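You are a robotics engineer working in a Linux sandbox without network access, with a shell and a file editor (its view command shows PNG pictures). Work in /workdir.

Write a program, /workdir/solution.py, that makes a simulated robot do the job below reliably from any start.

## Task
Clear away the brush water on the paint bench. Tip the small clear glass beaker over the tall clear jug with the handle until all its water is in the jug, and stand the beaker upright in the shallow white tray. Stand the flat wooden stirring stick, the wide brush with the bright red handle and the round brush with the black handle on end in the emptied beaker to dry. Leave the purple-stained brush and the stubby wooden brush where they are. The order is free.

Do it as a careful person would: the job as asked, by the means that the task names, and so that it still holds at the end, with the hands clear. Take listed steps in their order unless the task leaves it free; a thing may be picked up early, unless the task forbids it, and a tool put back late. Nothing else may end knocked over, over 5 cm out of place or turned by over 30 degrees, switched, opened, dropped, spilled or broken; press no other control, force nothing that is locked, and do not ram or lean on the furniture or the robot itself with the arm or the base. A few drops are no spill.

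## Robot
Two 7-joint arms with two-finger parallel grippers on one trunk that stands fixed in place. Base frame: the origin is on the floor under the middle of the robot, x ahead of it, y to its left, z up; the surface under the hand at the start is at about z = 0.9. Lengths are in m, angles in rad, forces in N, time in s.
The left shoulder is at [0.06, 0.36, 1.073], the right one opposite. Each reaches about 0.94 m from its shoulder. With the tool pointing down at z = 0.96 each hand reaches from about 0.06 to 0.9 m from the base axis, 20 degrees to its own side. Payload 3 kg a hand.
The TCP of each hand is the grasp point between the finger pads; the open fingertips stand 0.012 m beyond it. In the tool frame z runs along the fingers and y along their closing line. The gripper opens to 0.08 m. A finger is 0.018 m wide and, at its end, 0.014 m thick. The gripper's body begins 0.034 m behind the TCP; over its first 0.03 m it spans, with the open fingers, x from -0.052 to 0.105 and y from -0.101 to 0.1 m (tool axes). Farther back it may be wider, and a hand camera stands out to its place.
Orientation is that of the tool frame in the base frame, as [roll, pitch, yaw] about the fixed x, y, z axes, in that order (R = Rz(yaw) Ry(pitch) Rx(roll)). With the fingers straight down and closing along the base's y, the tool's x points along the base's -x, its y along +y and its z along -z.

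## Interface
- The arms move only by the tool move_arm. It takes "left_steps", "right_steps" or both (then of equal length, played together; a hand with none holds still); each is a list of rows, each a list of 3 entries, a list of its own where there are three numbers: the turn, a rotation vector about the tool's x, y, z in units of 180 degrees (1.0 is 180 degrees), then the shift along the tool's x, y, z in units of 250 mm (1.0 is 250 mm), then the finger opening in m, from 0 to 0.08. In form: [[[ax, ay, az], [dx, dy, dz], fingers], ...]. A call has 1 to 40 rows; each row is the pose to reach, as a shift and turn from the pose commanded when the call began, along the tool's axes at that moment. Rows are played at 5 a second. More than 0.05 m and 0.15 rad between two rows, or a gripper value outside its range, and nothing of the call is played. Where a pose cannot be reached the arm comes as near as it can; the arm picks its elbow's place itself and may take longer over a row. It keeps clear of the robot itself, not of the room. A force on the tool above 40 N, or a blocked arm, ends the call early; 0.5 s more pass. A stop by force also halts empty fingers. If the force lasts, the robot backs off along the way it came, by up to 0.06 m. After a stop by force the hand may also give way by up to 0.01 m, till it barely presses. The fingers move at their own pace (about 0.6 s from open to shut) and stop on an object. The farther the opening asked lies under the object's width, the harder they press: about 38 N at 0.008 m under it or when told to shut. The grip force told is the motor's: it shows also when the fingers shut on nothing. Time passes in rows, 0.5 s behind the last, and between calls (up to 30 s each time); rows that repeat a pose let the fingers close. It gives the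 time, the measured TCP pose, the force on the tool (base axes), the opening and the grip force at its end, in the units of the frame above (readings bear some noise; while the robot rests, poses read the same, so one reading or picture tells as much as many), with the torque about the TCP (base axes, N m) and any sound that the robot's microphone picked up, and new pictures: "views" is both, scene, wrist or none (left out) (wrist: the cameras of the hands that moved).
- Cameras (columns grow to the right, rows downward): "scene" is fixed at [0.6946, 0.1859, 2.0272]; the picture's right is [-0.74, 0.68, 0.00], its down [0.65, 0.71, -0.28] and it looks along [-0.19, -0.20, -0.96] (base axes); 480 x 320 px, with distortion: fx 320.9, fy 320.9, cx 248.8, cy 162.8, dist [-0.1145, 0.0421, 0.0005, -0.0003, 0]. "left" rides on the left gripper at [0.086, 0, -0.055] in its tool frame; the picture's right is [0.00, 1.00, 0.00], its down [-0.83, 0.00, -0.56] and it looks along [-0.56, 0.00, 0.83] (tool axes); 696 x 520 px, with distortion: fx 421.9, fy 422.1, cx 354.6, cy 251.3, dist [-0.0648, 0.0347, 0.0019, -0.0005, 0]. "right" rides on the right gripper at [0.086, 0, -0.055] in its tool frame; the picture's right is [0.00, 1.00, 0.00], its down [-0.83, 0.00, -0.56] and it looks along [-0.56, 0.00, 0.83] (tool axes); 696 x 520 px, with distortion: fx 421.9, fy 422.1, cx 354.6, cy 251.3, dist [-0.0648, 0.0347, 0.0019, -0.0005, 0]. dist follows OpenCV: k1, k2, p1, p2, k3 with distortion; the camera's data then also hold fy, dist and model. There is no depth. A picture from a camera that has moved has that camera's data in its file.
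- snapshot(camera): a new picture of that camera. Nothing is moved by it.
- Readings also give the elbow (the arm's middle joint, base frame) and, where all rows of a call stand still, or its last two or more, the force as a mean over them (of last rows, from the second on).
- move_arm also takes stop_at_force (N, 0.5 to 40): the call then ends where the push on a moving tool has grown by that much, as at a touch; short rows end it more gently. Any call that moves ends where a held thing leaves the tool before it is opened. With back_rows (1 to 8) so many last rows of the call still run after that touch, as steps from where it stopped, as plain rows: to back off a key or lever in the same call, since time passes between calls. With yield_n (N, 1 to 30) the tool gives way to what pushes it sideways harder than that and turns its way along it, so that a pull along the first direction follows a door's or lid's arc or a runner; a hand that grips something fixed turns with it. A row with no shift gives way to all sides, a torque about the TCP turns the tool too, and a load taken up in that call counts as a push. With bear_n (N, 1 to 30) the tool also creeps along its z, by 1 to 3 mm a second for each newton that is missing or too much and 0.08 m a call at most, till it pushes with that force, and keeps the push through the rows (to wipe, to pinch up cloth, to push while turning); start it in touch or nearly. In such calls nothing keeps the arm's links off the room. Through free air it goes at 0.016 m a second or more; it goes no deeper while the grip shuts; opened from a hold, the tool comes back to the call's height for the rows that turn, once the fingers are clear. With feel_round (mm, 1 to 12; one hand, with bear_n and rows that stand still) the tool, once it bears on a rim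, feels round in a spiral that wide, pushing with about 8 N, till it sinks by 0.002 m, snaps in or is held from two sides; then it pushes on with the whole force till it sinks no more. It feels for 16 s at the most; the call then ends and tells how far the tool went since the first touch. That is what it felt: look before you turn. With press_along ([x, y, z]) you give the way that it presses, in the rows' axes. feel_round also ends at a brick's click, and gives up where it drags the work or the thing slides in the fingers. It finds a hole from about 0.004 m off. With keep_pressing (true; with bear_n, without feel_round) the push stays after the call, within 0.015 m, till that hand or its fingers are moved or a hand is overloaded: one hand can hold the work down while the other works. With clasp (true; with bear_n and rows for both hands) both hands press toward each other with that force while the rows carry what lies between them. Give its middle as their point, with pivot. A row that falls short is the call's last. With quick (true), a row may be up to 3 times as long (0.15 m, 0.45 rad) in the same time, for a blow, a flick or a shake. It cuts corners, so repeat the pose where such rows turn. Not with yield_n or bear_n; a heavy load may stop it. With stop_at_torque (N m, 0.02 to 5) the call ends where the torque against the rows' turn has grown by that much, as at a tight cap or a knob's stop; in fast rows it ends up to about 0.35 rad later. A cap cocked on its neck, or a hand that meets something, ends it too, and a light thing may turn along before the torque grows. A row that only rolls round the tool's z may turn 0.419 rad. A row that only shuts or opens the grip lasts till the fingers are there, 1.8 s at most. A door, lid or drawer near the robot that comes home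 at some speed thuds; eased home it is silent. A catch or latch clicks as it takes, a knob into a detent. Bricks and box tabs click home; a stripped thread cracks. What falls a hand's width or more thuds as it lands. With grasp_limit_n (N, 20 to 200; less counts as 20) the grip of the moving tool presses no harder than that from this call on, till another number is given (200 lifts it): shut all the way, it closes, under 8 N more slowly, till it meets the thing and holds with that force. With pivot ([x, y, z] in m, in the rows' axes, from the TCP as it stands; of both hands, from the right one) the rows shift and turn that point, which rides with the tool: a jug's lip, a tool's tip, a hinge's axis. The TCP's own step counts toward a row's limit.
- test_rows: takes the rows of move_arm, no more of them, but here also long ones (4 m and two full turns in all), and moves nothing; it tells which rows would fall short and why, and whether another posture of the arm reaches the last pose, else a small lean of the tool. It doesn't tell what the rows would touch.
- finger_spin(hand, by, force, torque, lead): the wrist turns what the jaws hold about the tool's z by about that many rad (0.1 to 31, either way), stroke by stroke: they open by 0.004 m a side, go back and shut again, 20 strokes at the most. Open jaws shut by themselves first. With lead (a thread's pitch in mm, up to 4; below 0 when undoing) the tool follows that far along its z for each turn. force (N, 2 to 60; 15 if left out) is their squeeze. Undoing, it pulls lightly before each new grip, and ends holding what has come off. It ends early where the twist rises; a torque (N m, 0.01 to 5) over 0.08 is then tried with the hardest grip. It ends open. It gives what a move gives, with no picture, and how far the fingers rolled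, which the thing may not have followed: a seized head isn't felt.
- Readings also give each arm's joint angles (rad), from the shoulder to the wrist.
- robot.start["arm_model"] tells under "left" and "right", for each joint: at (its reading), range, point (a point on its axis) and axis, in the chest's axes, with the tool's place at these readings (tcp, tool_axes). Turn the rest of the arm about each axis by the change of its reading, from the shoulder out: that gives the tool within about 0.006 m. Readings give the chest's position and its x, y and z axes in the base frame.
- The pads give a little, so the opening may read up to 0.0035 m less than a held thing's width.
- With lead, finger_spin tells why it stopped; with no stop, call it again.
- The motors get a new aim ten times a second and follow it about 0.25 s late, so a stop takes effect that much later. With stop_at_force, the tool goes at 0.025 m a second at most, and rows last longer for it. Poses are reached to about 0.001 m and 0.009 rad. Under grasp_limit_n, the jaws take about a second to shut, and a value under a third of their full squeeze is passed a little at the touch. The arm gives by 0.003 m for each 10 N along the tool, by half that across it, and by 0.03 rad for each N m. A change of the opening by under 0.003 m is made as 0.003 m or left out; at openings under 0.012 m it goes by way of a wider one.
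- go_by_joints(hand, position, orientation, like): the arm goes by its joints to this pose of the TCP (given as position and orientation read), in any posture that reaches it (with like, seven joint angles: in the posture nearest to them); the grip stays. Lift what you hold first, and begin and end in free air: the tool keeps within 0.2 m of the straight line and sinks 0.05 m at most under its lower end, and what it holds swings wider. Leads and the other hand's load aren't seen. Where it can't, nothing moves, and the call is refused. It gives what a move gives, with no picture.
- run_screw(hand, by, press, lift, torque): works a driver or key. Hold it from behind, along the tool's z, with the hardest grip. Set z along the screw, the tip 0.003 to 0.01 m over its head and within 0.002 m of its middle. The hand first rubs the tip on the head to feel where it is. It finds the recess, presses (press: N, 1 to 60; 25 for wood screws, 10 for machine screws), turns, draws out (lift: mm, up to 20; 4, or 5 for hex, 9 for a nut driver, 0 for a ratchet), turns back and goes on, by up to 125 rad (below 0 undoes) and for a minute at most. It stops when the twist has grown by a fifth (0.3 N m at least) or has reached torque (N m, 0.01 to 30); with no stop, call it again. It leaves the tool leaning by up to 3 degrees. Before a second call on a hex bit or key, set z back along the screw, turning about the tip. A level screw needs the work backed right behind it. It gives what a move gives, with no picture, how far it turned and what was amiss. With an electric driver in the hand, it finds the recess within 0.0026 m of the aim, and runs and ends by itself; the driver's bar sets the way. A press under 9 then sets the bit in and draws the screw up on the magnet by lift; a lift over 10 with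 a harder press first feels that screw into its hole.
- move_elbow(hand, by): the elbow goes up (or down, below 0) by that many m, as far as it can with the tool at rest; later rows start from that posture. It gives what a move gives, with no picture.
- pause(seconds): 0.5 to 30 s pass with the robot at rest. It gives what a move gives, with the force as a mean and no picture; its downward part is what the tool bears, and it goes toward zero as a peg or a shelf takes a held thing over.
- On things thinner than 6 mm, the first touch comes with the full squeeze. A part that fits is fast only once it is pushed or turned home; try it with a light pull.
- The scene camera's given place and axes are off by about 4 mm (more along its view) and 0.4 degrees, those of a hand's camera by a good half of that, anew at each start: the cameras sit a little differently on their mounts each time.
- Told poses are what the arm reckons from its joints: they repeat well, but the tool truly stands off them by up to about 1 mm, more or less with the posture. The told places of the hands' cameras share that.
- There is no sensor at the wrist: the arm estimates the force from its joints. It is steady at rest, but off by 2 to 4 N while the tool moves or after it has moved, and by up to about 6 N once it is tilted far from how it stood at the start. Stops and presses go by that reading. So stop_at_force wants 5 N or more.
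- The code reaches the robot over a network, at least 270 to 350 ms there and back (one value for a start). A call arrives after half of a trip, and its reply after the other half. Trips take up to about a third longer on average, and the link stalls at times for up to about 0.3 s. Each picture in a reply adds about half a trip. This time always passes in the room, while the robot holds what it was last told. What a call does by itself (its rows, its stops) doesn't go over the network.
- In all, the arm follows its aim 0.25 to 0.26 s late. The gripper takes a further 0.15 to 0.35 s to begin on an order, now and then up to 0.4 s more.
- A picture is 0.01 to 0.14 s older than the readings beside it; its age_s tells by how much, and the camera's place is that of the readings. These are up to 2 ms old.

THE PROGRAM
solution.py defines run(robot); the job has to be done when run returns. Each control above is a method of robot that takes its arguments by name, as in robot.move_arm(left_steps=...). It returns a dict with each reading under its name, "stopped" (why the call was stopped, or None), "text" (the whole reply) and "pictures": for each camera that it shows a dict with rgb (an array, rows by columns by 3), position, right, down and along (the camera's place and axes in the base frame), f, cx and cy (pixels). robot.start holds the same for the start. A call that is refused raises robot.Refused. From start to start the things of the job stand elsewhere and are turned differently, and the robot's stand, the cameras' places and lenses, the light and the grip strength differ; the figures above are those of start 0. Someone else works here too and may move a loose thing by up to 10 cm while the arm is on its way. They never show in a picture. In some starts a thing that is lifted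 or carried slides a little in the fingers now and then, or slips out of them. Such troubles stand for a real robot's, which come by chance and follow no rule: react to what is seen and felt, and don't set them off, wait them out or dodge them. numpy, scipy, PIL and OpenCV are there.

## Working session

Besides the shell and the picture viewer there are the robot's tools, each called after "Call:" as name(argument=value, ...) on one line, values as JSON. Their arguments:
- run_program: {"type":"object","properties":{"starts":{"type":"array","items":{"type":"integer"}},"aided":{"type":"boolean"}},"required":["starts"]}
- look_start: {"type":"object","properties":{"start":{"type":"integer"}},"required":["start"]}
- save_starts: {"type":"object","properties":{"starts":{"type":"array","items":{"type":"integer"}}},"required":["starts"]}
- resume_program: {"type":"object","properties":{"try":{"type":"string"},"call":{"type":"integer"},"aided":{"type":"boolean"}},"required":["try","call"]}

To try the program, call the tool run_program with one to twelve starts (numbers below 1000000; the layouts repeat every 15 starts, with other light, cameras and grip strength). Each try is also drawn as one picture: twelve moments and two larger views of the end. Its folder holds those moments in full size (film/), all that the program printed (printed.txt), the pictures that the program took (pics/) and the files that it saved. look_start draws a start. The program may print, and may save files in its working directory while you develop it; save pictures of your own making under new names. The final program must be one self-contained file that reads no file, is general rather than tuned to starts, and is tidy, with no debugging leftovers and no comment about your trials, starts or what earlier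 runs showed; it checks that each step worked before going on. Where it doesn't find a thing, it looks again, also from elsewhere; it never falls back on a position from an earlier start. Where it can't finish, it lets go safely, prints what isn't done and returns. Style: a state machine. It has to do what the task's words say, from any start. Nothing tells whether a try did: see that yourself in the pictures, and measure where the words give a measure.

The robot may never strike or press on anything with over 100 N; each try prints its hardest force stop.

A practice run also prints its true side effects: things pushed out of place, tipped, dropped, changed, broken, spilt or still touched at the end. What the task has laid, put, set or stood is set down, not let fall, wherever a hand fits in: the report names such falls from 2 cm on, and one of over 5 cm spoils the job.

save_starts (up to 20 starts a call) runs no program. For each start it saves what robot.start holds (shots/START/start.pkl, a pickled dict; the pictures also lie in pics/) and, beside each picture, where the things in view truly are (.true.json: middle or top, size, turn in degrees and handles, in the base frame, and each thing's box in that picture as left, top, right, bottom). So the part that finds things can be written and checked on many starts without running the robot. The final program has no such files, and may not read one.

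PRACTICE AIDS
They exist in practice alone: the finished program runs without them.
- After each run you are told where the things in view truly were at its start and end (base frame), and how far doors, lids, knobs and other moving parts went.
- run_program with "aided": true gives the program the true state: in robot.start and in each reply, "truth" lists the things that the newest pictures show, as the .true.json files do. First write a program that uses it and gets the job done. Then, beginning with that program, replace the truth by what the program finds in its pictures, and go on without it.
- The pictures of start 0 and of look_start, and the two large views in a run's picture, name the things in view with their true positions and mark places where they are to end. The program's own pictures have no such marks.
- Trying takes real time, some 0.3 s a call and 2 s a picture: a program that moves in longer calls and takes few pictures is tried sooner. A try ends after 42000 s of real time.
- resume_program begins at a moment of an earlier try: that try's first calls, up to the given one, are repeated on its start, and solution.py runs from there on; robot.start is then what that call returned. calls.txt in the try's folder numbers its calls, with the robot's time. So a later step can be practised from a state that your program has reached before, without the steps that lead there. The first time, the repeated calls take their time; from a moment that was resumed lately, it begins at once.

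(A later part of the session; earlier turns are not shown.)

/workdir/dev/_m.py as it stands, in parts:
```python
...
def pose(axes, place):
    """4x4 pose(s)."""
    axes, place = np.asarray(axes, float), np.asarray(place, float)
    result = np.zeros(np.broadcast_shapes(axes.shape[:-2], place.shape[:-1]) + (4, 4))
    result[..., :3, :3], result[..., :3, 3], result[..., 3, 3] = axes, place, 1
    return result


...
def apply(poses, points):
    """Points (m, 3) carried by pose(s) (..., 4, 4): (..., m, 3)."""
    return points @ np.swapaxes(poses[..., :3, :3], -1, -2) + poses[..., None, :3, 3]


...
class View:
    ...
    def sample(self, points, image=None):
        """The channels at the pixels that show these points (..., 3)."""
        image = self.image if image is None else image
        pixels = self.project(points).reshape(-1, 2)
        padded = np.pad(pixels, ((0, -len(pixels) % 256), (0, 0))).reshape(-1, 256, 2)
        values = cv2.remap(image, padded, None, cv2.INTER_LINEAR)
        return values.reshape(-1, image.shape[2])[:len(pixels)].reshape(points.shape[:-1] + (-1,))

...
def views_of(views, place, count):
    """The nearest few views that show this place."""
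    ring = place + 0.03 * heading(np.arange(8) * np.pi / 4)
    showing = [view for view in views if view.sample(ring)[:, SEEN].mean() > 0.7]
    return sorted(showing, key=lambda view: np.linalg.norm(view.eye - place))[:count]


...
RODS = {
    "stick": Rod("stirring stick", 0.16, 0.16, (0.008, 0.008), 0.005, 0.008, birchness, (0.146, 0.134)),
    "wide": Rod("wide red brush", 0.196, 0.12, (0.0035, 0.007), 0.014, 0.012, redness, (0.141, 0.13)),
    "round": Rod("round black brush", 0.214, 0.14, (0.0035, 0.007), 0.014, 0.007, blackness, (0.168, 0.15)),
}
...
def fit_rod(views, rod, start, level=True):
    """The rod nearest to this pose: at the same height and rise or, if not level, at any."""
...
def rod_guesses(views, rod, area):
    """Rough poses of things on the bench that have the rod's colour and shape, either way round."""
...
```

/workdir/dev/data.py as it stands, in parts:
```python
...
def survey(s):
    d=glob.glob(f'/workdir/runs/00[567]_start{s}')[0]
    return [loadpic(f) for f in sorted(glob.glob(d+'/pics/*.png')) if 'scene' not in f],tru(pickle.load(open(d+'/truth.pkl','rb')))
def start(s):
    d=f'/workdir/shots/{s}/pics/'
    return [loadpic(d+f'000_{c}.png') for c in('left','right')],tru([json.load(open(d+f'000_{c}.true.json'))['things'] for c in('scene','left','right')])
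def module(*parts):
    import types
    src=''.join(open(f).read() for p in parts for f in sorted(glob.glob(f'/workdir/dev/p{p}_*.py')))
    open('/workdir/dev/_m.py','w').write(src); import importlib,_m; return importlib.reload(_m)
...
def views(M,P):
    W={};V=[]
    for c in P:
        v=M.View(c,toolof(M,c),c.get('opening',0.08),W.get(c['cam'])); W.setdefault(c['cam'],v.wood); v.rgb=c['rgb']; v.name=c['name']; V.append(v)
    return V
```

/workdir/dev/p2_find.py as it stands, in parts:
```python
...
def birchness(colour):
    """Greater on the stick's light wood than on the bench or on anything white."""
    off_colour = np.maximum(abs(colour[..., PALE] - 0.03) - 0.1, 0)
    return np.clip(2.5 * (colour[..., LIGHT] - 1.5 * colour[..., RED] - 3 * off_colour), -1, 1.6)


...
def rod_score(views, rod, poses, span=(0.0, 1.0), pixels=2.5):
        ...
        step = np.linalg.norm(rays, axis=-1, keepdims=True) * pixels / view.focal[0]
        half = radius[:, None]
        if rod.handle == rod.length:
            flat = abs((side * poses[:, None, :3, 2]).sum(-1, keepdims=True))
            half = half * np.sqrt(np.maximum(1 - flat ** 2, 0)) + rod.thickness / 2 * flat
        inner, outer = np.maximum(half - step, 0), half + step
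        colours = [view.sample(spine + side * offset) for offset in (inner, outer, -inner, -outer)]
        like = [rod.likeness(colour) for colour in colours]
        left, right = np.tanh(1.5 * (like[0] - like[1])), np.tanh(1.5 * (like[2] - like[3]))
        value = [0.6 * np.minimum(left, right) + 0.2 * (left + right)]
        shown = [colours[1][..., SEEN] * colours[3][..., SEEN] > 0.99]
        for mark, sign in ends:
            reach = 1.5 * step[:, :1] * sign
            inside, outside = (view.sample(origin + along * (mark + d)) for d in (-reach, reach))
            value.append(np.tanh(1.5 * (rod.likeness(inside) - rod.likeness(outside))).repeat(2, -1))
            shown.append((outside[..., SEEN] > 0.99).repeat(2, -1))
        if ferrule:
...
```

```bash
cd /workdir/dev; cat xlib.py kin.py e2.py e3.py
```

```text
import numpy as np, cv2, pickle, math, time
from scipy.spatial.transform import Rotation as Rot
def rv(v): return Rot.from_rotvec(v).as_matrix()
def logR(R): return Rot.from_matrix(R).as_rotvec()
def unit(v):
    v=np.asarray(v,float); return v/np.linalg.norm(v)
def frame(z,x):
    z=unit(z); x=np.asarray(x,float); x=unit(x-z*(x@z)); return np.column_stack([x,np.cross(z,x),z])
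DOWN=frame([0,0,-1],[-1,0,0])
CAMP=np.array([0.086,0,-0.055]); CAMA=np.array([-0.5627,0,0.8266])
def lookpose(eye,target,xhint=(-1,0,0)):
    a=unit(np.array(target,float)-eye); F=frame(a,xhint)
    Ct=frame(CAMA,[1,0,0]); R=F@Ct.T
    return R,np.array(eye,float)-R@CAMP
class X:
    def __init__(s,robot):
        s.r=robot; s.last=robot.start; s.cmd={}; s.w={}; s.pics=[]
        for h in('left','right'): s.cmd[h]=s.meas(h); s.w[h]=0.08
    def meas(s,h):
        return Rot.from_euler('xyz',s.last[h+'_orientation']).as_matrix(),np.array(s.last[h+'_position'])
    def rows(s,h,poses,w,step=0.04,turn=0.12):
        R0,p0=s.cmd[h]; out=[];Ra,pa=R0,p0
        for Rb,pb in poses:
            d=logR(Ra.T@Rb); n=max(1,int(math.ceil(max(np.linalg.norm(pb-pa)/step,np.linalg.norm(d)/turn))))
            for k in range(1,n+1): out.append((Ra@rv(d*k/n),pa+(pb-pa)*k/n))
            Ra,pa=Rb,pb
        return out
    def enc(s,h,seq,w):
        R0,p0=s.cmd[h]
        return [[(logR(R0.T@R)/np.pi).tolist(),(R0.T@(p-p0)/0.25).tolist(),float(w)] for R,p in seq]
    def go(s,h,poses,w=None,step=0.04,turn=0.12,hold=0,say=True,**kw):
        if isinstance(poses,tuple): poses=[poses]
        if w is not None: s.w[h]=w
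        seq=s.rows(h,poses,s.w[h],step,turn); seq+= [seq[-1]]*hold
        for i in range(0,len(seq),40):
            part=seq[i:i+40]
            s.last=s.r.move_arm(**{h+'_steps':s.enc(h,part,s.w[h])},**kw)
            s.cmd[h]=part[-1]
            R,p=s.meas(h); e=p-part[-1][1]; a=logR(R@part[-1][0].T)
            if say: print(h,'t',s.last['time'],'p',p,'err',np.round(e*1000,1),np.round(a,3),'w',s.last[h+'_gripper_width'],'gf',s.last[h+'_finger_force'],'F',s.last[h+'_contact_force'],'q',s.last[h+'_joint angles'],'stop',s.last['stopped'])
            if s.last['stopped'] or np.linalg.norm(e)>0.008 or np.linalg.norm(a)>0.05:
                print('  TEXT',s.last['text'][:400]); s.cmd[h]=(R,p); break
        return s.last
    def grip(s,h,w,n=4,**kw): return s.go(h,s.cmd[h],w=w,hold=n-1,**kw)
    def snap(s,c,tag=''):
        r=s.r.snapshot(camera=c); p=dict(r['pictures'][c]); p['tag']=tag; p['cam']=c; p['truth']=r.get('truth')
        for h in('left','right'): p[h+'_pose']=s.meas(h); p[h+'_w']=s.last[h+'_gripper_width']
        s.pics.append(p); return r
    def save(s,name='pics.pkl'): pickle.dump(s.pics,open(name,'wb'))
def truth(r,name):
    for t in r['truth']:
        if t['name']==name: return t
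import numpy as np
from scipy.spatial.transform import Rotation as Rot
class Kin:
    def __init__(s,model,chest):
        s.at=np.array(model['at']); s.lo,s.hi=np.array(model['range']).T
        s.pt=np.array(model['point'])+chest; ax=np.array(model['axis']); s.ax=ax/np.linalg.norm(ax,axis=1)[:,None]
        s.tcp=np.array(model['tcp'])+chest; s.R=Rot.from_matrix(np.array(model['tool_axes']).T).as_matrix()
        s.K=np.array([np.cross(np.eye(3),a) for a in s.ax]); s.K2=s.K@s.K
    def fk(s,q):
        n=len(q); R=np.tile(np.eye(3),(n,1,1)); t=np.zeros((n,3)); P=[];A=[]
        for i in range(7):
            d=(q[:,i]-s.at[i])[:,None,None]; p=R@s.pt[i]+t; P.append(p); A.append(R@s.ax[i])
            R=R@(np.eye(3)+np.sin(d)*s.K[i]+(1-np.cos(d))*s.K2[i]); t=p-R@s.pt[i]
        return R@s.R,R@s.tcp+t,np.stack(P,1),np.stack(A,1)
    def step(s,q,Rg,pg,iters=3,pull=0.0,rest=None):
        for _ in range(iters):
            R,p,P,A=s.fk(q)
            e=np.concatenate([pg-p,0.3*Rot.from_matrix(Rg@R.transpose(0,2,1)).as_rotvec()],1)
            J=np.concatenate([np.cross(A,p[:,None]-P),0.3*A],2).transpose(0,2,1)
            Jp=J.transpose(0,2,1)@np.linalg.inv(J@J.transpose(0,2,1)+1e-4*np.eye(6))
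            b=pull*(rest-q) if rest is not None else 0*q
            dq=(Jp@(e-(J@b[...,None])[...,0])[...,None])[...,0]+b
            q=np.clip(q+np.clip(dq,-.3,.3),s.lo,s.hi)
        return q
Z=np.array([0,0,1.]); TAP=np.radians(4.5)
def hd(a): return np.array([np.cos(a),np.sin(a),0])
def pinch(alpha,side,cam,depth=0.009):
    # beaker frame: origin at base centre, x = direction in which the tool points, wall at side*y
    n=np.array([0,side,0.]); t=np.array([1.,0,0]); d=-np.cos(TAP)*Z-np.sin(TAP)*n
    z=d*np.cos(alpha)+t*np.sin(alpha); x=cam*(-t*np.cos(alpha)+d*np.sin(alpha))
    p=n*0.0385+Z*0.09+d*depth+t*0.004
    return frame(z,x),p
def mul(A,B): return A[0]@B[0],A[0]@B[1]+A[1]
def run(robot):
    x=X(robot)
    b=np.array(truth(robot.start,'glue size beaker')['centre'])*[1,1,0]+Z*0.9
    J=truth(robot.start,'water jug'); j=np.array(J['centre'])-0.022*hd(np.radians(J['yaw'])); j[2]=1.04
    tr=np.array(truth(robot.start,'white paint tray')['top'])
    G=pinch(np.radians(35),-1,1)
    B=(np.eye(3),b); T=mul(B,G)
    x.go('left',lookpose(np.array([0.55,0.12,1.2]),(b+j)/2,(0,0,1)))
    x.go('right',(T[0],T[1]+Z*0.08),w=0.035); x.snap('right','pre')
    x.go('right',T,step=0.015); x.snap('right','at')
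    x.grip('right',0.0,grasp_limit_n=30); r=x.snap('right','shut'); print(truth(r,'glue size beaker'))
    x.go('right',(T[0],T[1]+Z*0.03),step=0.01); r=x.snap('right','lift'); print(truth(r,'glue size beaker')); x.snap('left')
    print(robot.pause(seconds=1)['right_contact_force'])
    x.go('right',(T[0],T[1]+Z*0.17),step=0.02)
    az=np.radians(-60); u=hd(az); Rz=rv(Z*az); ax=np.cross(Z,u)
    def at(th):
        R=rv(ax*th)@Rz; lipb=np.array([0.041,0,0.09]); off=0.015
        drop=min(0.09*np.cos(th+TAP),(0.056-off)/np.tan(th+TAP)) if th+TAP<np.pi/2 else 0
        lip=j-u*off+Z*(drop+0.018)
        return mul((R,lip-R@lipb),G)
    print(robot.test_rows(right_steps=x.enc('right',[at(np.radians(a)) for a in range(0,121,10)],0))['text'])
    x.go('right',at(0),step=0.02,turn=0.08); x.snap('left')
    x.go('right',[at(np.radians(a)) for a in range(0,46,5)]); x.snap('left'); x.snap('right')
    x.go('right',[at(np.radians(a)) for a in range(47,76,2)],views='wrist'); x.snap('left'); x.snap('right')
    x.go('right',[at(np.radians(a)) for a in range(77,116,2)],hold=10); x.snap('left'); r=x.snap('right'); print(r['truth'])
    x.go('right',[at(np.radians(a)) for a in range(110,-1,-5)]); x.snap('right')
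    x.go('left',lookpose(np.array([0.45,0.5,1.2]),tr,(0,0,1)))
    az=np.radians(50); P=mul((rv(Z*az),tr+Z*0.002),G)
    x.go('right',(P[0],P[1]+Z*0.17)); x.go('right',(P[0],P[1]+Z*0.02),step=0.03); r=x.snap('right'); print(truth(r,'glue size beaker'))
    x.go('right',(P[0],P[1]-Z*0.01),step=0.003,stop_at_force=5);r=x.snap('right'); print(truth(r,'glue size beaker')); x.snap('left')
    x.grip('right',0.035); x.go('right',(P[0],P[1]+Z*0.1),step=0.02); x.snap('left')
    x.save()
Z=np.array([0,0,1.])
def hd(a): return np.array([np.cos(a),np.sin(a),0])
def mul(A,B): return A[0]@B[0],A[0]@B[1]+A[1]
def rodgrasp(s,beta,cam,zc):
    # rod frame: origin tip, x along the rod, z up when it lies
    z=np.array([-np.sin(beta),0,-np.cos(beta)]); R=frame(z,[cam,0,0])
    low=0.012*np.cos(beta)+0.009*np.sin(beta)
    return R,np.array([s,0,low+0.0012-zc])+np.array([np.sin(beta),0,0])*0.004
def rodpose(tip,az,pitch): return rv(Z*az)@rv(np.array([0,-pitch,0])),np.array(tip,float)
def show(r):
    for t in r['truth']:
        if t['name'] in('glue size beaker','stirring stick','wide wash brush','big round brush'): print('   ',t['name'],t['centre'],t['yaw'],t['tilt'],t['foot_top_z'])
def run(robot):
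    x=X(robot); print(list(robot.start.keys()))
    C=np.array([0.576,0.255,0.91])
    OBS={'left':lookpose(C+[-0.08,0.27,0.27],C+Z*0.1,(0,0,1)),'right':lookpose(C+[-0.05,-0.33,0.25],C+Z*0.1,(0,0,-1))}
    x.go('right',[(DOWN,np.array([0.55,0.0,1.25])),(DOWN,np.array([0.5,-0.4,1.25]))],w=0.08)
    x.go('left',[(DOWN,np.array([0.5,0.4,1.25]))])
    for h,o,c,yaw,L,zc,s,beta,cam,az,lean,side in [('left','right',(0.563,-0.005),-41,0.16,0.0025,0.143,0,1,0,26,0),('left','right',(0.58,-0.118),166,0.194,0.007,0.142,25,-1,50,22,1),('right','left',(0.508,-0.331),77,0.213,0.007,0.165,25,-1,110,22,1)]:
        yaw=np.radians(yaw); tip=np.array([*c,0.9+zc])-hd(yaw)*L/2; G=rodgrasp(s,np.radians(beta),cam,zc)
        T=mul(rodpose(tip,yaw,0),G)
        x.go(o,(DOWN,np.array([0.45,0.5 if o=='left' else -0.45,1.25])),w=0.08)
        x.go(h,(T[0],np.array([T[1][0],T[1][1],1.15])),w=0.036)
        x.go(h,(T[0],T[1]-T[0][:,2]*0.06)); x.snap(h)
        x.go(h,T,step=0.01); x.grip(h,0); r=x.snap(h); show(r)
        x.go(h,(T[0],T[1]+Z*0.05),step=0.02); r=x.snap(h); show(r)
        x.go(h,(T[0],T[1]+Z*0.2))
        az=np.radians(az); lean=np.radians(lean)
        tp=C-hd(az)*0.018+hd(az+np.pi/2)*0.012*side
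        P=mul(rodpose(tp,az,np.pi/2-lean),G); a=hd(az)*np.sin(lean)+Z*np.cos(lean)
        ys=np.linspace(yaw,az,8); ps=np.linspace(0,np.pi/2-lean,8); p0=x.cmd[h][1]; p1=P[1]+a*0.11+Z*0.01
        x.go(h,[((rodpose(tp,y,pp)[0]@G[0]),p0+(p1-p0)*k/7+Z*0.05*np.sin(k/7*np.pi)) for k,(y,pp) in enumerate(zip(ys,ps))])
        x.go(o,OBS[o]); r=x.snap(o); show(r); print('want',tp+a*(0.11+L/2)+Z*0.01)
        x.go(h,(P[0],P[1]+a*0.02),step=0.015); r=x.snap(o); show(r)
        x.go(h,(P[0],P[1]-a*0.01),step=0.002,stop_at_force=5); r=x.snap(o); show(r)
        x.grip(h,0.03); r=x.snap(o); show(r)
        R,p=x.cmd[h]; x.go(h,[(R,p-R[:,2]*0.05),(R,p-R[:,2]*0.05+Z*0.08)],step=0.02); r=x.snap(o); show(r); x.snap(h)
        x.go(h,(DOWN,np.array([0.5,0.2 if h=='left' else 0,1.3])))
    x.save()
```

```bash
cd /workdir/dev; cat > t6.py <<'E'
from data import *; import time,sys
M=module(0,1,2); np.set_printoptions(precision=2,suppress=True,linewidth=200); r=M.RODS['stick']
def info(V,f):
    pts=M.apply(f.pose,np.array([[s,0,0] for s in np.linspace(.01,.15,15)])); side=f.pose[:3,1]
    vs=M.views_of(V,pts[7],5); o=[]
    for d in(0,.014,-.014):
        c=np.concatenate([v.sample(pts+side*d) for v in vs]); c=c[c[:,3]>.99]
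        o.append(np.median(r.likeness(c)))
        if d==0: col=np.median(c,0)[:3]
    return f'{f.score:.2f} {np.array(o)} {col}'
for s in range(15,30):
    P,T=survey(s); V=views(M,P)
    F=[M.fit_rod(V,r,g) for g in M.rod_guesses(V,r,M.AREA)]
    c=lambda f:M.apply(f.pose,np.array([[.08,0,0]]))[0,:2]
    tr=[f for f in F if np.linalg.norm(c(f)-T['stick'][0])<.02]; fa=[f for f in F if np.linalg.norm(c(f)-T['stick'][0])>=.02]
    b=max(fa,key=lambda f:f.score)
    print(s,'T',info(V,tr[0]) if tr else None,'| F',c(b),info(V,b))
E
python3 t6.py
```

```text
15 T 0.67 [0.9  0.18 0.01] [ 0.3  -0.02 -0.04] | F [0.47 0.54] 0.61 [ 0.37 -1.   -0.78] [ 0.1   0.06 -0.03]
16 T 0.72 [0.91 0.21 0.06] [ 0.3  -0.01 -0.04] | F [0.52 0.5 ] 0.52 [ 0.25 -1.   -1.  ] [ 0.08  0.06 -0.03]
17 T 0.75 [ 0.88  0.2  -0.17] [ 0.29 -0.02 -0.04] | F [1.01 0.55] 0.79 [ 0.9  -0.14 -1.  ] [ 0.3   0.01 -0.04]
18 T 0.79 [0.98 0.15 0.28] [ 0.34 -0.   -0.04] | F [ 0.87 -0.8 ] 0.59 [-0.09 -1.   -1.  ] [-0.05  0.01 -0.01]
19 T 0.53 [ 0.83 -0.17  0.12] [ 0.28 -0.01 -0.03] | F [0.52 0.54] 0.52 [ 0.51 -1.   -0.77] [ 0.16  0.08 -0.04]
20 T 0.74 [0.89 0.18 0.  ] [ 0.3  -0.01 -0.04] | F [0.47 0.54] 0.60 [ 0.33 -1.   -0.84] [ 0.08  0.07 -0.03]
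21 T 0.51 [0.93 0.18 0.31] [ 0.31 -0.01 -0.04] | F [0.52 0.54] 0.52 [-0.04 -1.   -0.88] [ 0.04  0.06 -0.03]
22 T 0.51 [1.04 0.2  0.12] [ 0.35 -0.01 -0.04] | F [0.47 0.54] 0.54 [ 0.36 -1.   -0.75] [ 0.1   0.06 -0.03]
23 T 0.40 [0.92 0.32 0.13] [ 0.31 -0.01 -0.04] | F [0.47 0.54] 0.57 [ 0.06 -1.   -0.85] [ 0.    0.05 -0.03]
24 T 0.66 [0.95 0.07 0.17] [ 0.31 -0.01 -0.04] | F [0.48 0.55] 0.53 [ 0.48 -1.   -0.68] [ 0.15  0.07 -0.02]
25 T 0.46 [0.98 0.32 0.17] [ 0.33 -0.   -0.04] | F [ 0.97 -0.7 ] 0.58 [-0.21 -1.   -1.  ] [-0.11  0.03 -0.01]
26 T 0.63 [1.02 0.27 0.05] [ 0.35 -0.01 -0.04] | F [0.47 0.56] 0.56 [ 0.49 -1.   -0.65] [ 0.15  0.07 -0.03]
27 T 0.84 [ 0.98 -0.18  0.12] [ 0.33 -0.01 -0.04] | F [ 0.89 -0.79] 0.58 [-0.17 -1.   -1.  ] [-0.07  0.02 -0.01]
28 T 0.72 [0.99 0.21 0.22] [ 0.33 -0.01 -0.04] | F [0.47 0.56] 0.59 [ 0.44 -1.   -0.78] [ 0.12  0.07 -0.03]
29 T 0.64 [0.96 0.26 0.14] [ 0.32 -0.01 -0.04] | F [ 0.47 -0.63] 0.34 [ 0.52 -1.    0.32] [ 0.17  0.06 -0.02]
```

```bash
cd /workdir/dev; sed -i 's/- 3 \* off_colour), -1, 1.6)/- 3 * off_colour), 0, 1.3)/' p2_find.py; sed -i 's/np.tanh(1.5 \* (like\[0\] - like\[1\])), np.tanh(1.5 \* (like\[2\] - like\[3\]))/np.tanh(1.5 * (like[0] - like[1])), np.tanh(1.5 * (like[2] - like[3]))/' p2_find.py; python3 t6.py
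```

```text
15 T 0.62 [0.9  0.18 0.01] [ 0.3  -0.02 -0.04] | F [ 0.48 -0.67] 0.31 [0.43 0.   0.2 ] [ 0.14  0.05 -0.02]
16 T 0.68 [0.91 0.21 0.06] [ 0.3  -0.01 -0.04] | F [ 0.52 -0.67] 0.26 [0.46 0.   0.22] [ 0.15  0.03 -0.02]
17 T 0.65 [0.87 0.2  0.  ] [ 0.29 -0.02 -0.04] | F [1.01 0.55] 0.72 [0.95 0.   0.  ] [ 0.32 -0.01 -0.04]
18 T 0.76 [0.99 0.13 0.28] [ 0.34 -0.   -0.04] | F [1.01 0.55] 0.40 [0.74 0.05 0.  ] [ 0.25 -0.02 -0.03]
19 T 0.46 [0.84 0.01 0.  ] [ 0.28 -0.01 -0.03] | F [ 0.52 -0.66] 0.30 [0.5  0.   0.29] [ 0.17  0.04 -0.02]
20 T 0.63 [0.89 0.19 0.  ] [ 0.3  -0.01 -0.04] | F [1.01 0.61] 0.59 [0.86 0.   0.  ] [ 0.3  -0.03 -0.03]
21 T 0.49 [0.93 0.17 0.31] [ 0.31 -0.01 -0.04] | F [ 0.52 -0.67] 0.29 [0.48 0.   0.22] [ 0.16  0.04 -0.02]
22 T 0.49 [1.04 0.2  0.12] [ 0.35 -0.01 -0.04] | F [ 0.48 -0.26] 0.35 [0.68 0.02 0.57] [ 0.23  0.04 -0.03]
23 T 0.43 [0.92 0.33 0.11] [ 0.31 -0.01 -0.04] | F [ 0.48 -0.29] 0.32 [0.51 0.   0.41] [ 0.16  0.05 -0.03]
24 T 0.63 [0.95 0.02 0.22] [ 0.31 -0.01 -0.04] | F [ 0.48 -0.21] 0.33 [0.7  0.   0.59] [ 0.23  0.04 -0.03]
25 T 0.44 [0.98 0.33 0.17] [ 0.33 -0.   -0.04] | F [0.48 0.44] 0.31 [0.54 0.   0.27] [ 0.18  0.03 -0.03]
26 T 0.61 [1.02 0.29 0.03] [ 0.35 -0.01 -0.04] | F [0.55 0.03] 0.38 [0.93 0.34 0.08] [ 0.31 -0.01 -0.04]
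27 T 0.73 [0.97 0.   0.11] [ 0.33 -0.01 -0.04] | F [ 0.48 -0.26] 0.36 [0.62 0.   0.3 ] [ 0.21  0.04 -0.03]
28 T 0.65 [0.99 0.23 0.2 ] [ 0.33 -0.01 -0.04] | F [ 0.47 -0.36] 0.14 [0.52 0.   0.14] [ 0.17  0.05 -0.03]
29 T 0.60 [0.96 0.26 0.14] [ 0.32 -0.01 -0.04] | F [1.02 0.56] 0.68 [0.9 0.  0. ] [ 0.3  -0.   -0.04]
```

```bash
cd /workdir; ls runs | head -40; ls runs/005_start15 runs/005_start15/pics; python3 -c "
import pickle
s=pickle.load(open('shots/0/start.pkl','rb')); print(s.keys()); print(s['arm_model'])"
```

```text
002_start0
003_start0
004_start0
005_start15
006_start16
006_start17
006_start18
006_start19
006_start20
006_start21
006_start22
006_start23
006_start24
006_start25
006_start26
006_start27
007_start28
007_start29
runs/005_start15:
calls.txt
film
film.png
pics
printed.txt
solution.py
truth.pkl

runs/005_start15/pics:
000_left.json
000_left.png
000_right.json
000_right.png
000_scene.json
000_scene.png
001_left.json
001_left.png
001_right.json
001_right.png
002_left.json
002_left.png
002_right.json
002_right.png
004_left.json
004_left.png
004_right.json
004_right.png
005_left.json
005_left.png
005_right.json
005_right.png
007_left.json
007_left.png
007_right.json
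007_right.png
dict_keys(['stopped', 'text', 'time', 'left_position', 'left_orientation', 'left_contact_force', 'left_torque', 'left_gripper_width', 'left_finger_force', 'left_joint angles', 'left_elbow', 'right_position', 'right_orientation', 'right_contact_force', 'right_torque', 'right_gripper_width', 'right_finger_force', 'right_joint angles', 'right_elbow', 'chest position', 'chest axes', 'pictures', 'arm_model'])
{'left': {'at': [0.38921, -0.1871, 0.13963, 1.65702, 0.02618, 1.66993, 0.52761], 'range': [[-2.86234, 2.86234], [-1.72788, 1.72788], [-2.86234, 2.86234], [0.10472, 3.03687], [-2.86234, 2.86234], [-0.57596, 3.12414], [-3.64774, 2.07694]], 'point': [[0.06, 0.36, 0.0], [0.06, 0.36, 0.0], [0.0056, 0.3823, 0.3105], [0.0755, 0.3412, 0.3257], [0.3973, 0.1507, 0.4458], [0.3973, 0.1507, 0.4458], [0.4732, 0.1062, 0.3387]], 'axis': [[0.0, 0.0, -1.0], [0.3795, 0.9252, 0.0], [0.1722, -0.0706, -0.9825], [0.5023, 0.8643, 0.0259], [-0.8591, 0.5022, -0.099], [0.5047, 0.8633, -0.0002], [0.0001, 0.0001, 1.0]], 'slides': [False, False, False, False, False, False, False], 'tcp': [0.4732, 0.1062, 0.2387], 'tool_axes': [[-1.0, 0.0014, 0.0001], [0.0014, 1.0, -0.0001], [-0.0001, -0.0001, -1.0]]}, 'right': {'at': [0.10402, -0.25691, 0.08116, 1.45508, 0.02251, 1.94255, 0.19129], 'range': [[-2.86234, 2.86234], [-1.72788, 1.72788], [-2.86234, 2.86234], [0.10472, 3.03687], [-2.86234, 2.86234], [-0.57596, 3.12414], [-3.64774, 2.07694]], 'point': [[0.06, -0.36, 0.0], [0.06, -0.36, 0.0], [-0.0198, -0.3683, 0.3056], [0.0586, -0.3534, 0.3265], [0.3801, -0.2895, 0.5428], [0.3801, -0.2895, 0.5428], [0.4665, -0.2728, 0.4358]], 'axis': [[0.0, 0.0, 1.0], [-0.1039, 0.9946, 0.0], [-0.2526, -0.0264, 0.9672], [-0.1815, 0.9832, -0.0206], [0.9149, 0.1765, 0.3632], [-0.1895, 0.9819, 0.0004], [-0.0001, 0.0004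, -1.0]], 'slides': [False, False, False, False, False, False, False], 'tcp': [0.4665, -0.2728, 0.3358], 'tool_axes': [[-1.0, 0.0006, 0.0001], [0.0006, 1.0, 0.0004], [-0.0001, 0.0004, -1.0]]}}
```

```bash
cd /workdir/dev; cat sheet.py cam.py; ls ../runs/003_start0/pics/*.png | xargs -n1 basename | tr '\n' ' '; cat ../runs/003_start0/printed.txt | cut -c1-260 | head -40; python3 sheet.py 003_start0 5 400 '[3:]'
```

```text
import sys,pickle,cv2,numpy as np
def sheet(ims,cols,w,name='a.png'):
    h=int(w*520/696); ims=[cv2.resize(i,(w,h),interpolation=cv2.INTER_AREA) for i in ims]
    while len(ims)%cols: ims.append(np.zeros_like(ims[0]))
    cv2.imwrite('/workdir/work/'+name,np.vstack([np.hstack(ims[i:i+cols]) for i in range(0,len(ims),cols)]))
if __name__=='__main__':
    import glob,os
    d=glob.glob('/workdir/runs/'+sys.argv[1]+'*')[0]; cols=int(sys.argv[2]); w=int(sys.argv[3])
    fs=sorted(glob.glob(d+'/pics/*.png'))
    if len(sys.argv)>4:
        sel=eval('list(range(%d))'%len(fs)+sys.argv[4]) if sys.argv[4][0]=='[' and ':' in sys.argv[4] else eval(sys.argv[4])
        fs=[fs[i] for i in sel]
    ims=[]
    for f in fs:
        i=cv2.resize(cv2.imread(f),(696,520)); cv2.putText(i,os.path.basename(f)[:-4],(5,30),0,1,(0,255,255),2); ims.append(i)
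    sheet(ims,cols,w)
import numpy as np, cv2, pickle, json
def proj(c,P):
    P=np.asarray(P,float)-np.array(c['position']); x=P@np.array(c['right']); y=P@np.array(c['down']); z=P@np.array(c['along'])
    x=x/z;y=y/z;k1,k2,p1,p2,k3=c['dist'];r2=x*x+y*y;g=1+k1*r2+k2*r2*r2+k3*r2**3
    return np.stack([c['f']*(x*g+2*p1*x*y+p2*(r2+2*x*x))+c['cx'],c['fy']*(y*g+p1*(r2+2*y*y)+2*p2*x*y)+c['cy']],-1)
def ortho(c,cen,yaw,L,W,res,z):
    u=np.array([np.cos(yaw),np.sin(yaw),0]);v=np.array([-u[1],u[0],0])
    a=np.arange(-L/2,L/2,res);b=np.arange(-W/2,W/2,res)
    P=np.array([cen[0],cen[1],z])+a[None,:,None]*u+b[:,None,None]*v
    uv=proj(c,P).astype(np.float32); return cv2.remap(c['rgb'],uv[...,0],uv[...,1],cv2.INTER_CUBIC)
def circ(cx,cy,z,r,n=40):
    t=np.linspace(0,2*np.pi,n,endpoint=False); return np.stack([cx+r*np.cos(t),cy+r*np.sin(t),z+0*t],-1)
def save(name,rgb): cv2.imwrite('/workdir/work/'+name,np.ascontiguousarray(rgb[...,::-1]))
def zoom(c,pts,box,s=3,cols=None):
    x0,y0,x1,y1=box; im=cv2.resize(c['rgb'][y0:y1,x0:x1],None,fx=s,fy=s,interpolation=cv2.INTER_CUBIC)
    for i,P in enumerate(pts):
        for u in proj(c,P): cv2.circle(im,(int(round((u[0]-x0+.5)*s-.5)),int(round((u[1]-y0+.5)*s-.5))),1,[(255,0,0),(0,0,255),(0,160,0),(255,0,255)][i%4],-1)
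    return im
000_left.png 000_right.png 000_scene.png 004_right.png 006_right.png 009_right.png 011_right.png 012_left.png 019_left.png 021_left.png 022_right.png 023_right.png 025_left.png 026_right.png 029_left.png 030_right.png 033_right.png 038_right.png 041_right.png 042_left.png 046_left.png left t 4.9 p [0.578  0.0698 1.1161] err [ 0.2 -0.3  0.7] [ 0.    -0.001 -0.001] w 0.08 gf 0.0 F [0.0, -0.8, 2.6] q [0.374, -0.058, -0.037, 2.402, 2.251, 1.026, 0.588] stop None
right t 8.1 p [ 0.7089 -0.3081  1.0611] err [-0.1 -0.3  0.1] [-0.001  0.003  0.002] w 0.0354 gf 0.1 F [-0.8, 0.9, -1.0] q [0.056, 0.12, 0.028, 2.187, 0.059, 0.222, 0.052] stop None
right t 10.7 p [ 0.7088 -0.3083  0.9812] err [-0.2 -0.5  0.2] [-0.001  0.002 -0.   ] w 0.0354 gf 0.0 F [-0.7, -0.4, -0.1] q [0.044, 0.265, 0.045, 2.229, 0.08, 0.035, 0.03] stop None
right t 13.9 p [ 0.7087 -0.3078  0.9814] err [-0.3 -0.   0.4] [-0.     0.003  0.   ] w 0.0046 gf 37.9 F [-1.4, -0.9, 0.0] q [0.04, 0.264, 0.049, 2.229, 0.082, 0.037, 0.028] stop None
{'name': 'glue size beaker', 'centre': [0.711, -0.272, 0.945], 'size': [0.08, 0.078, 0.09], 'yaw': 0.0, 'tilt': 0, 'foot_top_z': [0.9, 0.99]}
right t 16.2 p [ 0.7091 -0.308   1.0112] err [ 0.1 -0.2  0.2] [-0.004  0.003  0.   ] w 0.0046 gf 38.1 F [-0.8, -0.7, -3.5] q [0.056, 0.206, 0.03, 2.218, 0.066, 0.105, 0.045] stop None
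{'name': 'glue size beaker', 'centre': [0.711, -0.272, 0.975], 'size': [0.08, 0.078, 0.09], 'yaw': 0.0, 'tilt': 0, 'foot_top_z': [0.929, 1.02]}
[-0.9, -0.6, -3.2]
right t 21.4 p [ 0.7089 -0.3084  1.1506] err [-0.1 -0.6 -0.4] [-0.003  0.002 -0.002] w 0.0046 gf 38.1 F [-2.6, -1.7, -3.8] q [0.058, 0.009, 0.021, 2.08, 0.037, 0.44, 0.077] stop None
every row is in reach
right t 25.6 p [ 0.6835 -0.0869  1.1388] err [ 0.2 -0.   0. ] [0.    0.001 0.006] w 0.0044 gf 37.8 F [-0.3, -1.2, -3.4] q [0.435, 0.353, 0.164, 1.501, -0.695, 1.325, 1.841] stop None
right t 29.0 p [ 0.6856 -0.0904  1.1132] err [0.1 0.4 0.4] [-0.002 -0.005 -0.   ] w 0.0044 gf 38.1 F [-0.1, 0.8, -2.8] q [0.14, 0.386, 0.272, 1.468, 0.079, 1.257, 1.466] stop None
right t 34.0 p [ 0.6923 -0.1029  1.0994] err [-0.3  0.2  0.4] [0.002 0.003 0.001] w 0.0044 gf 38.3 F [0.5, 3.7, -2.6] q [-0.063, 0.52, 0.356, 1.381, 0.522, 1.421, 1.257] stop None
right t 42.2 p [ 0.7051 -0.1253  1.0956] err [-0.4  0.1  0.3] [ 0.004 -0.001  0.004] w 0.0044 gf 38.2 F [1.0, 6.0, -4.4] q [-0.271, 0.812, 0.492, 1.23, 0.946, 1.716, 1.183] stop None
[{'name': 'glue size beaker', 'centre': [0.72, -0.078, 1.109], 'size': [0.08, 0.078, 0.09], 'yaw': 120.0, 'tilt': 115, 'foot_top_z': [1.053, 1.164]}, {'name': 'water jug', 'centre': [0.742, -0.091, 0.97], 'size': [0.145, 0.101, 0.14], 'yaw': 90.0, 'tilt': 0, '
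right t 48.8 p [ 0.6835 -0.0873  1.1395] err [ 0.2 -0.4  0.7] [ 0.005  0.002 -0.   ] w 0.0044 gf 37.3 F [-2.3, -0.9, -0.7] q [0.463, 0.353, 0.129, 1.497, -0.679, 1.323, 1.838] stop None
left t 52.4 p [0.4649 0.4684 1.104 ] err [-0.1 -0.5  0.1] [-0.001 -0.002  0.005] w 0.08 gf 0.0 F [1.8, 2.0, 2.2] q [-0.14, -0.236, -0.586, 2.489, 1.138, 1.534, 0.845] stop None
right t 56.6 p [0.6019 0.23   1.1558] err [ 0.4  0.2 -0.2] [ 0.    -0.    -0.003] w 0.0044 gf 38.3 F [-0.5, 1.2, -2.3] q [0.307, 0.578, 0.672, 1.389, -0.374, 0.682, 0.159] stop None
right t 58.6 p [0.6016 0.2293 1.0057] err [ 0.1 -0.5 -0.3] [ 0.002 -0.002 -0.004] w 0.0044 gf 37.7 F [-0.6, 2.2, -1.7] q [0.365, 0.702, 0.541, 1.557, -0.475, 0.382, 0.236] stop None
{'name': 'glue size beaker', 'centre': [0.576, 0.254, 0.969], 'size': [0.08, 0.078, 0.09], 'yaw': 50.0, 'tilt': 1, 'foot_top_z': [0.924, 1.015]}
right t 61.9 p [0.602  0.2297 0.9854] err [ 0.5 -0.1  9.4] [ 0.001  0.003 -0.004] w 0.0044 gf 38.1 F [-0.9, 1.7, -0.2] q [0.38, 0.73, 0.518, 1.559, -0.485, 0.351, 0.244] stop stopped in row 9 (right hand): the force on the tool changed by as much as was asked;
  TEXT time: 61.9
left_position: [0.4647, 0.4686, 1.1039]
left_orientation: [-3.136, -1.349, -1.122]
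left_contact_force: [1.5, 3.6, 2.3]
left_torque: [0.11, 0.19, -0.35]
left_gripper_width: 0.08
left_finger_force: 0.1
left_joint angles: [-0.14, -0.236, -0.586, 2.489, 1.138, 1.534, 0.845]
left_elbow: [0.0469, 0.4041, 1.3961]
right_position: [0.602, 0.2297, 0.9854]
right_orientation: [3.042, 0.607, -2.33]

{'name': 'glue size beaker', 'centre': [0.576, 0.255, 0.949], 'size': [0.08, 0.078, 0.09], 'yaw': 50.0, 'tilt': 0, 'foot_top_z': [0.904, 0.995]}
right t 65.1 p [0.602  0.2298 0.9854] err [0.  0.1 0. ] [0. 0. 0.] w 0.0354 gf 0.0 F [-1.2, 1.8, -0.3] q [0.38, 0.73, 0.518, 1.559, -0.485, 0.351, 0.244] stop None
right t 67.2 p [0.6011 0.2298 1.0858] err [-0.4  0.  -0.2] [-0.005 -0.003  0.002] w 0.0354 gf 0.0 F [0.5, 2.5, -2.2] q [0.333, 0.613, 0.606, 1.497, -0.398, 0.532, 0.175] stop None
```

View /workdir/work/a.png

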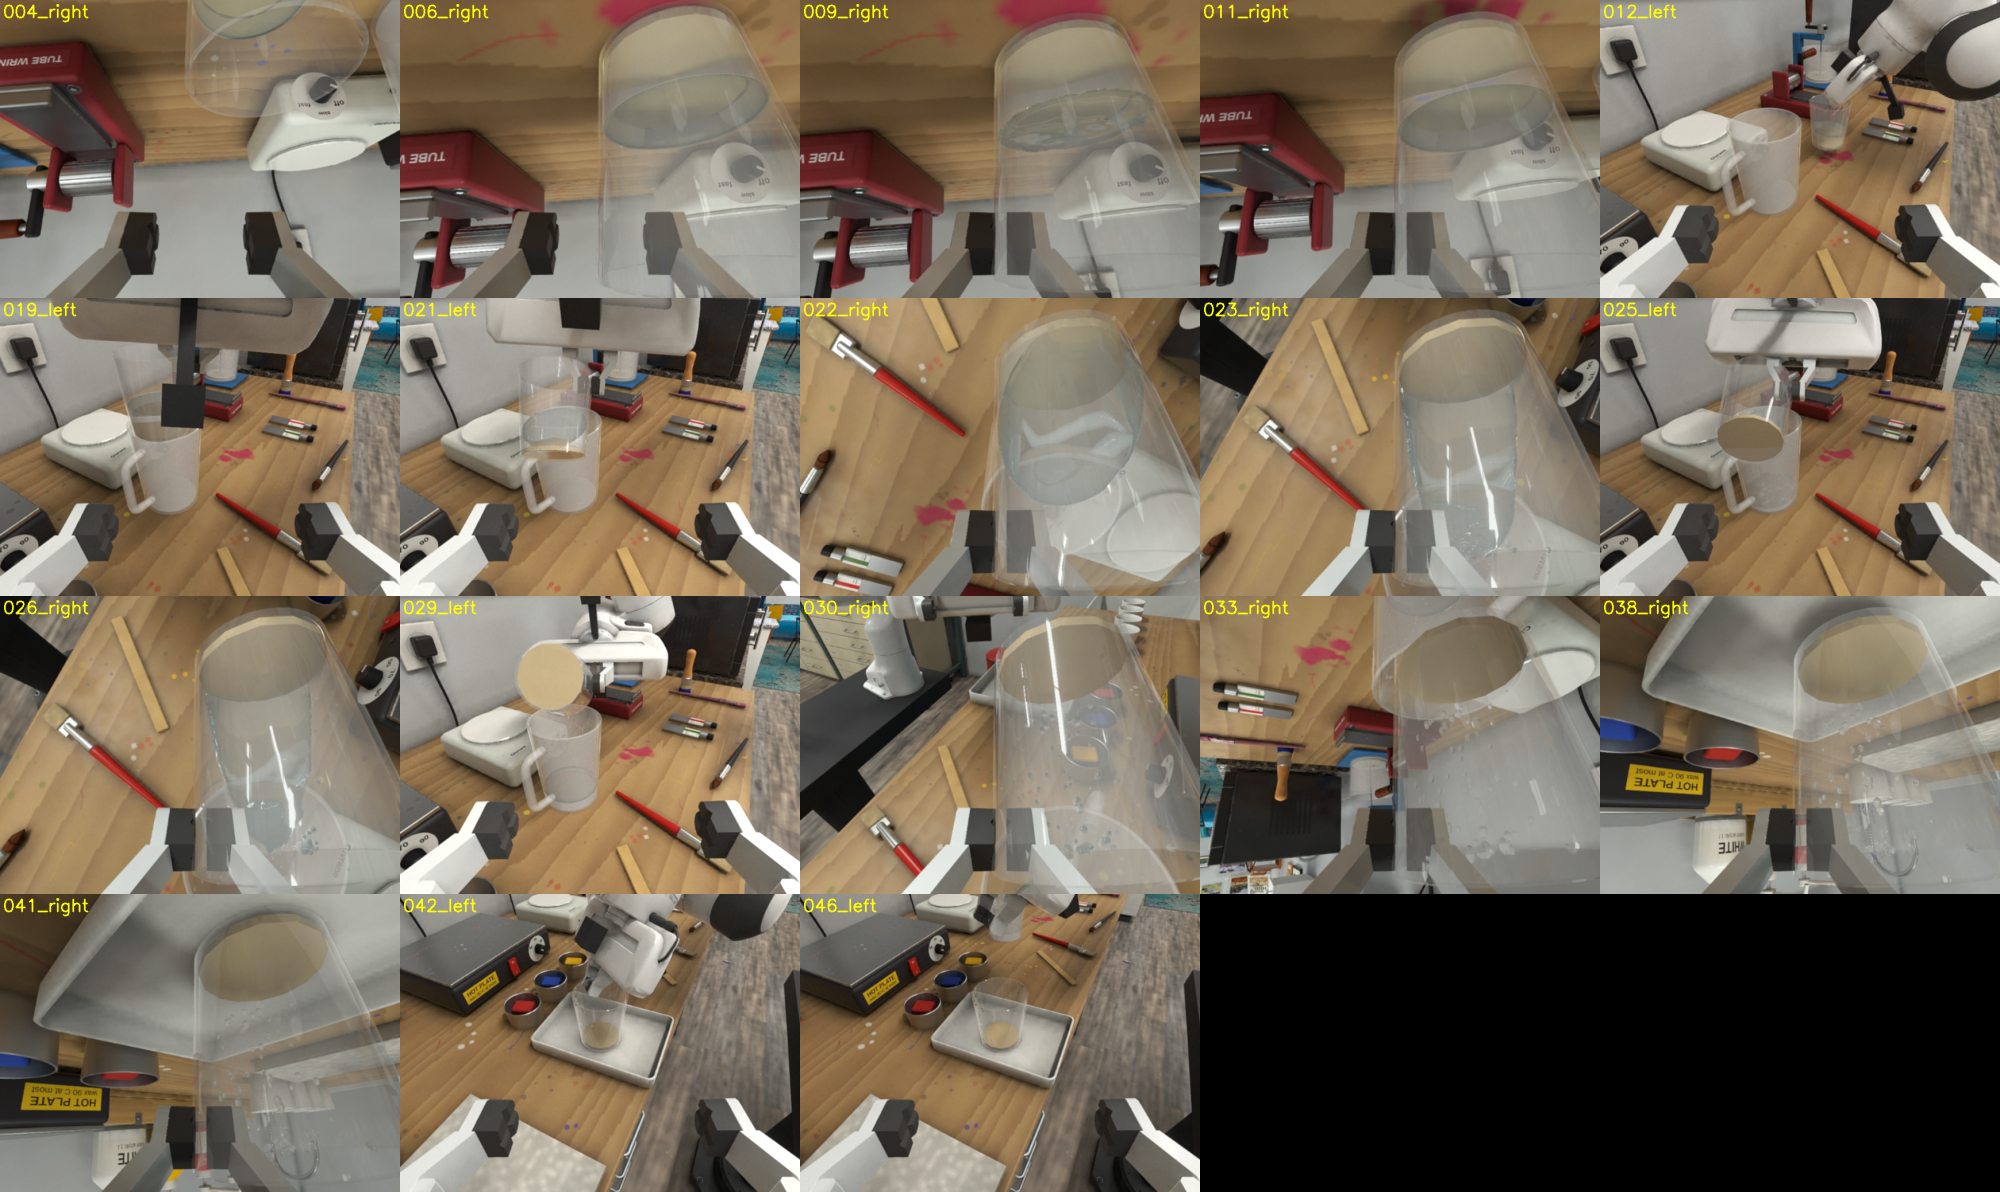

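```bash
cd /workdir/dev; python3 - <<'E'
import cv2,numpy as np,glob
fs=sorted(glob.glob('/workdir/runs/004_start0/film/*'));print(fs)
a=cv2.resize(cv2.imread('/workdir/shots/0/pics/000_scene.png'),(900,600))
b=cv2.imread(fs[5]); print(b.shape); b=cv2.resize(b,(int(600*b.shape[1]/b.shape[0]),600))
cv2.imwrite('/workdir/work/a.png',np.hstack([a,b]))
E
grep -n "go_by" ../runs/004_start0/calls.txt | cut -c1-400; head -5 ../runs/004_start0/calls.txt | cut -c1-300
```

```text
['/workdir/runs/004_start0/film/00_0s.png', '/workdir/runs/004_start0/film/01_14s.png', '/workdir/runs/004_start0/film/02_34s.png', '/workdir/runs/004_start0/film/03_49s.png', '/workdir/runs/004_start0/film/04_67s.png', '/workdir/runs/004_start0/film/05_79s.png', '/workdir/runs/004_start0/film/06_99s.png', '/workdir/runs/004_start0/film/07_111s.png', '/workdir/runs/004_start0/film/08_138s.png', '/workdir/runs/004_start0/film/09_159s.png', '/workdir/runs/004_start0/film/10_196s.png', '/workdir/runs/004_start0/film/11_207s.png']
(400, 640, 3)
1 4.9 s move_arm
2 8.1 s move_arm
3 8.5 s snapshot
4 10.7 s move_arm
5 11.1 s snapshot
```

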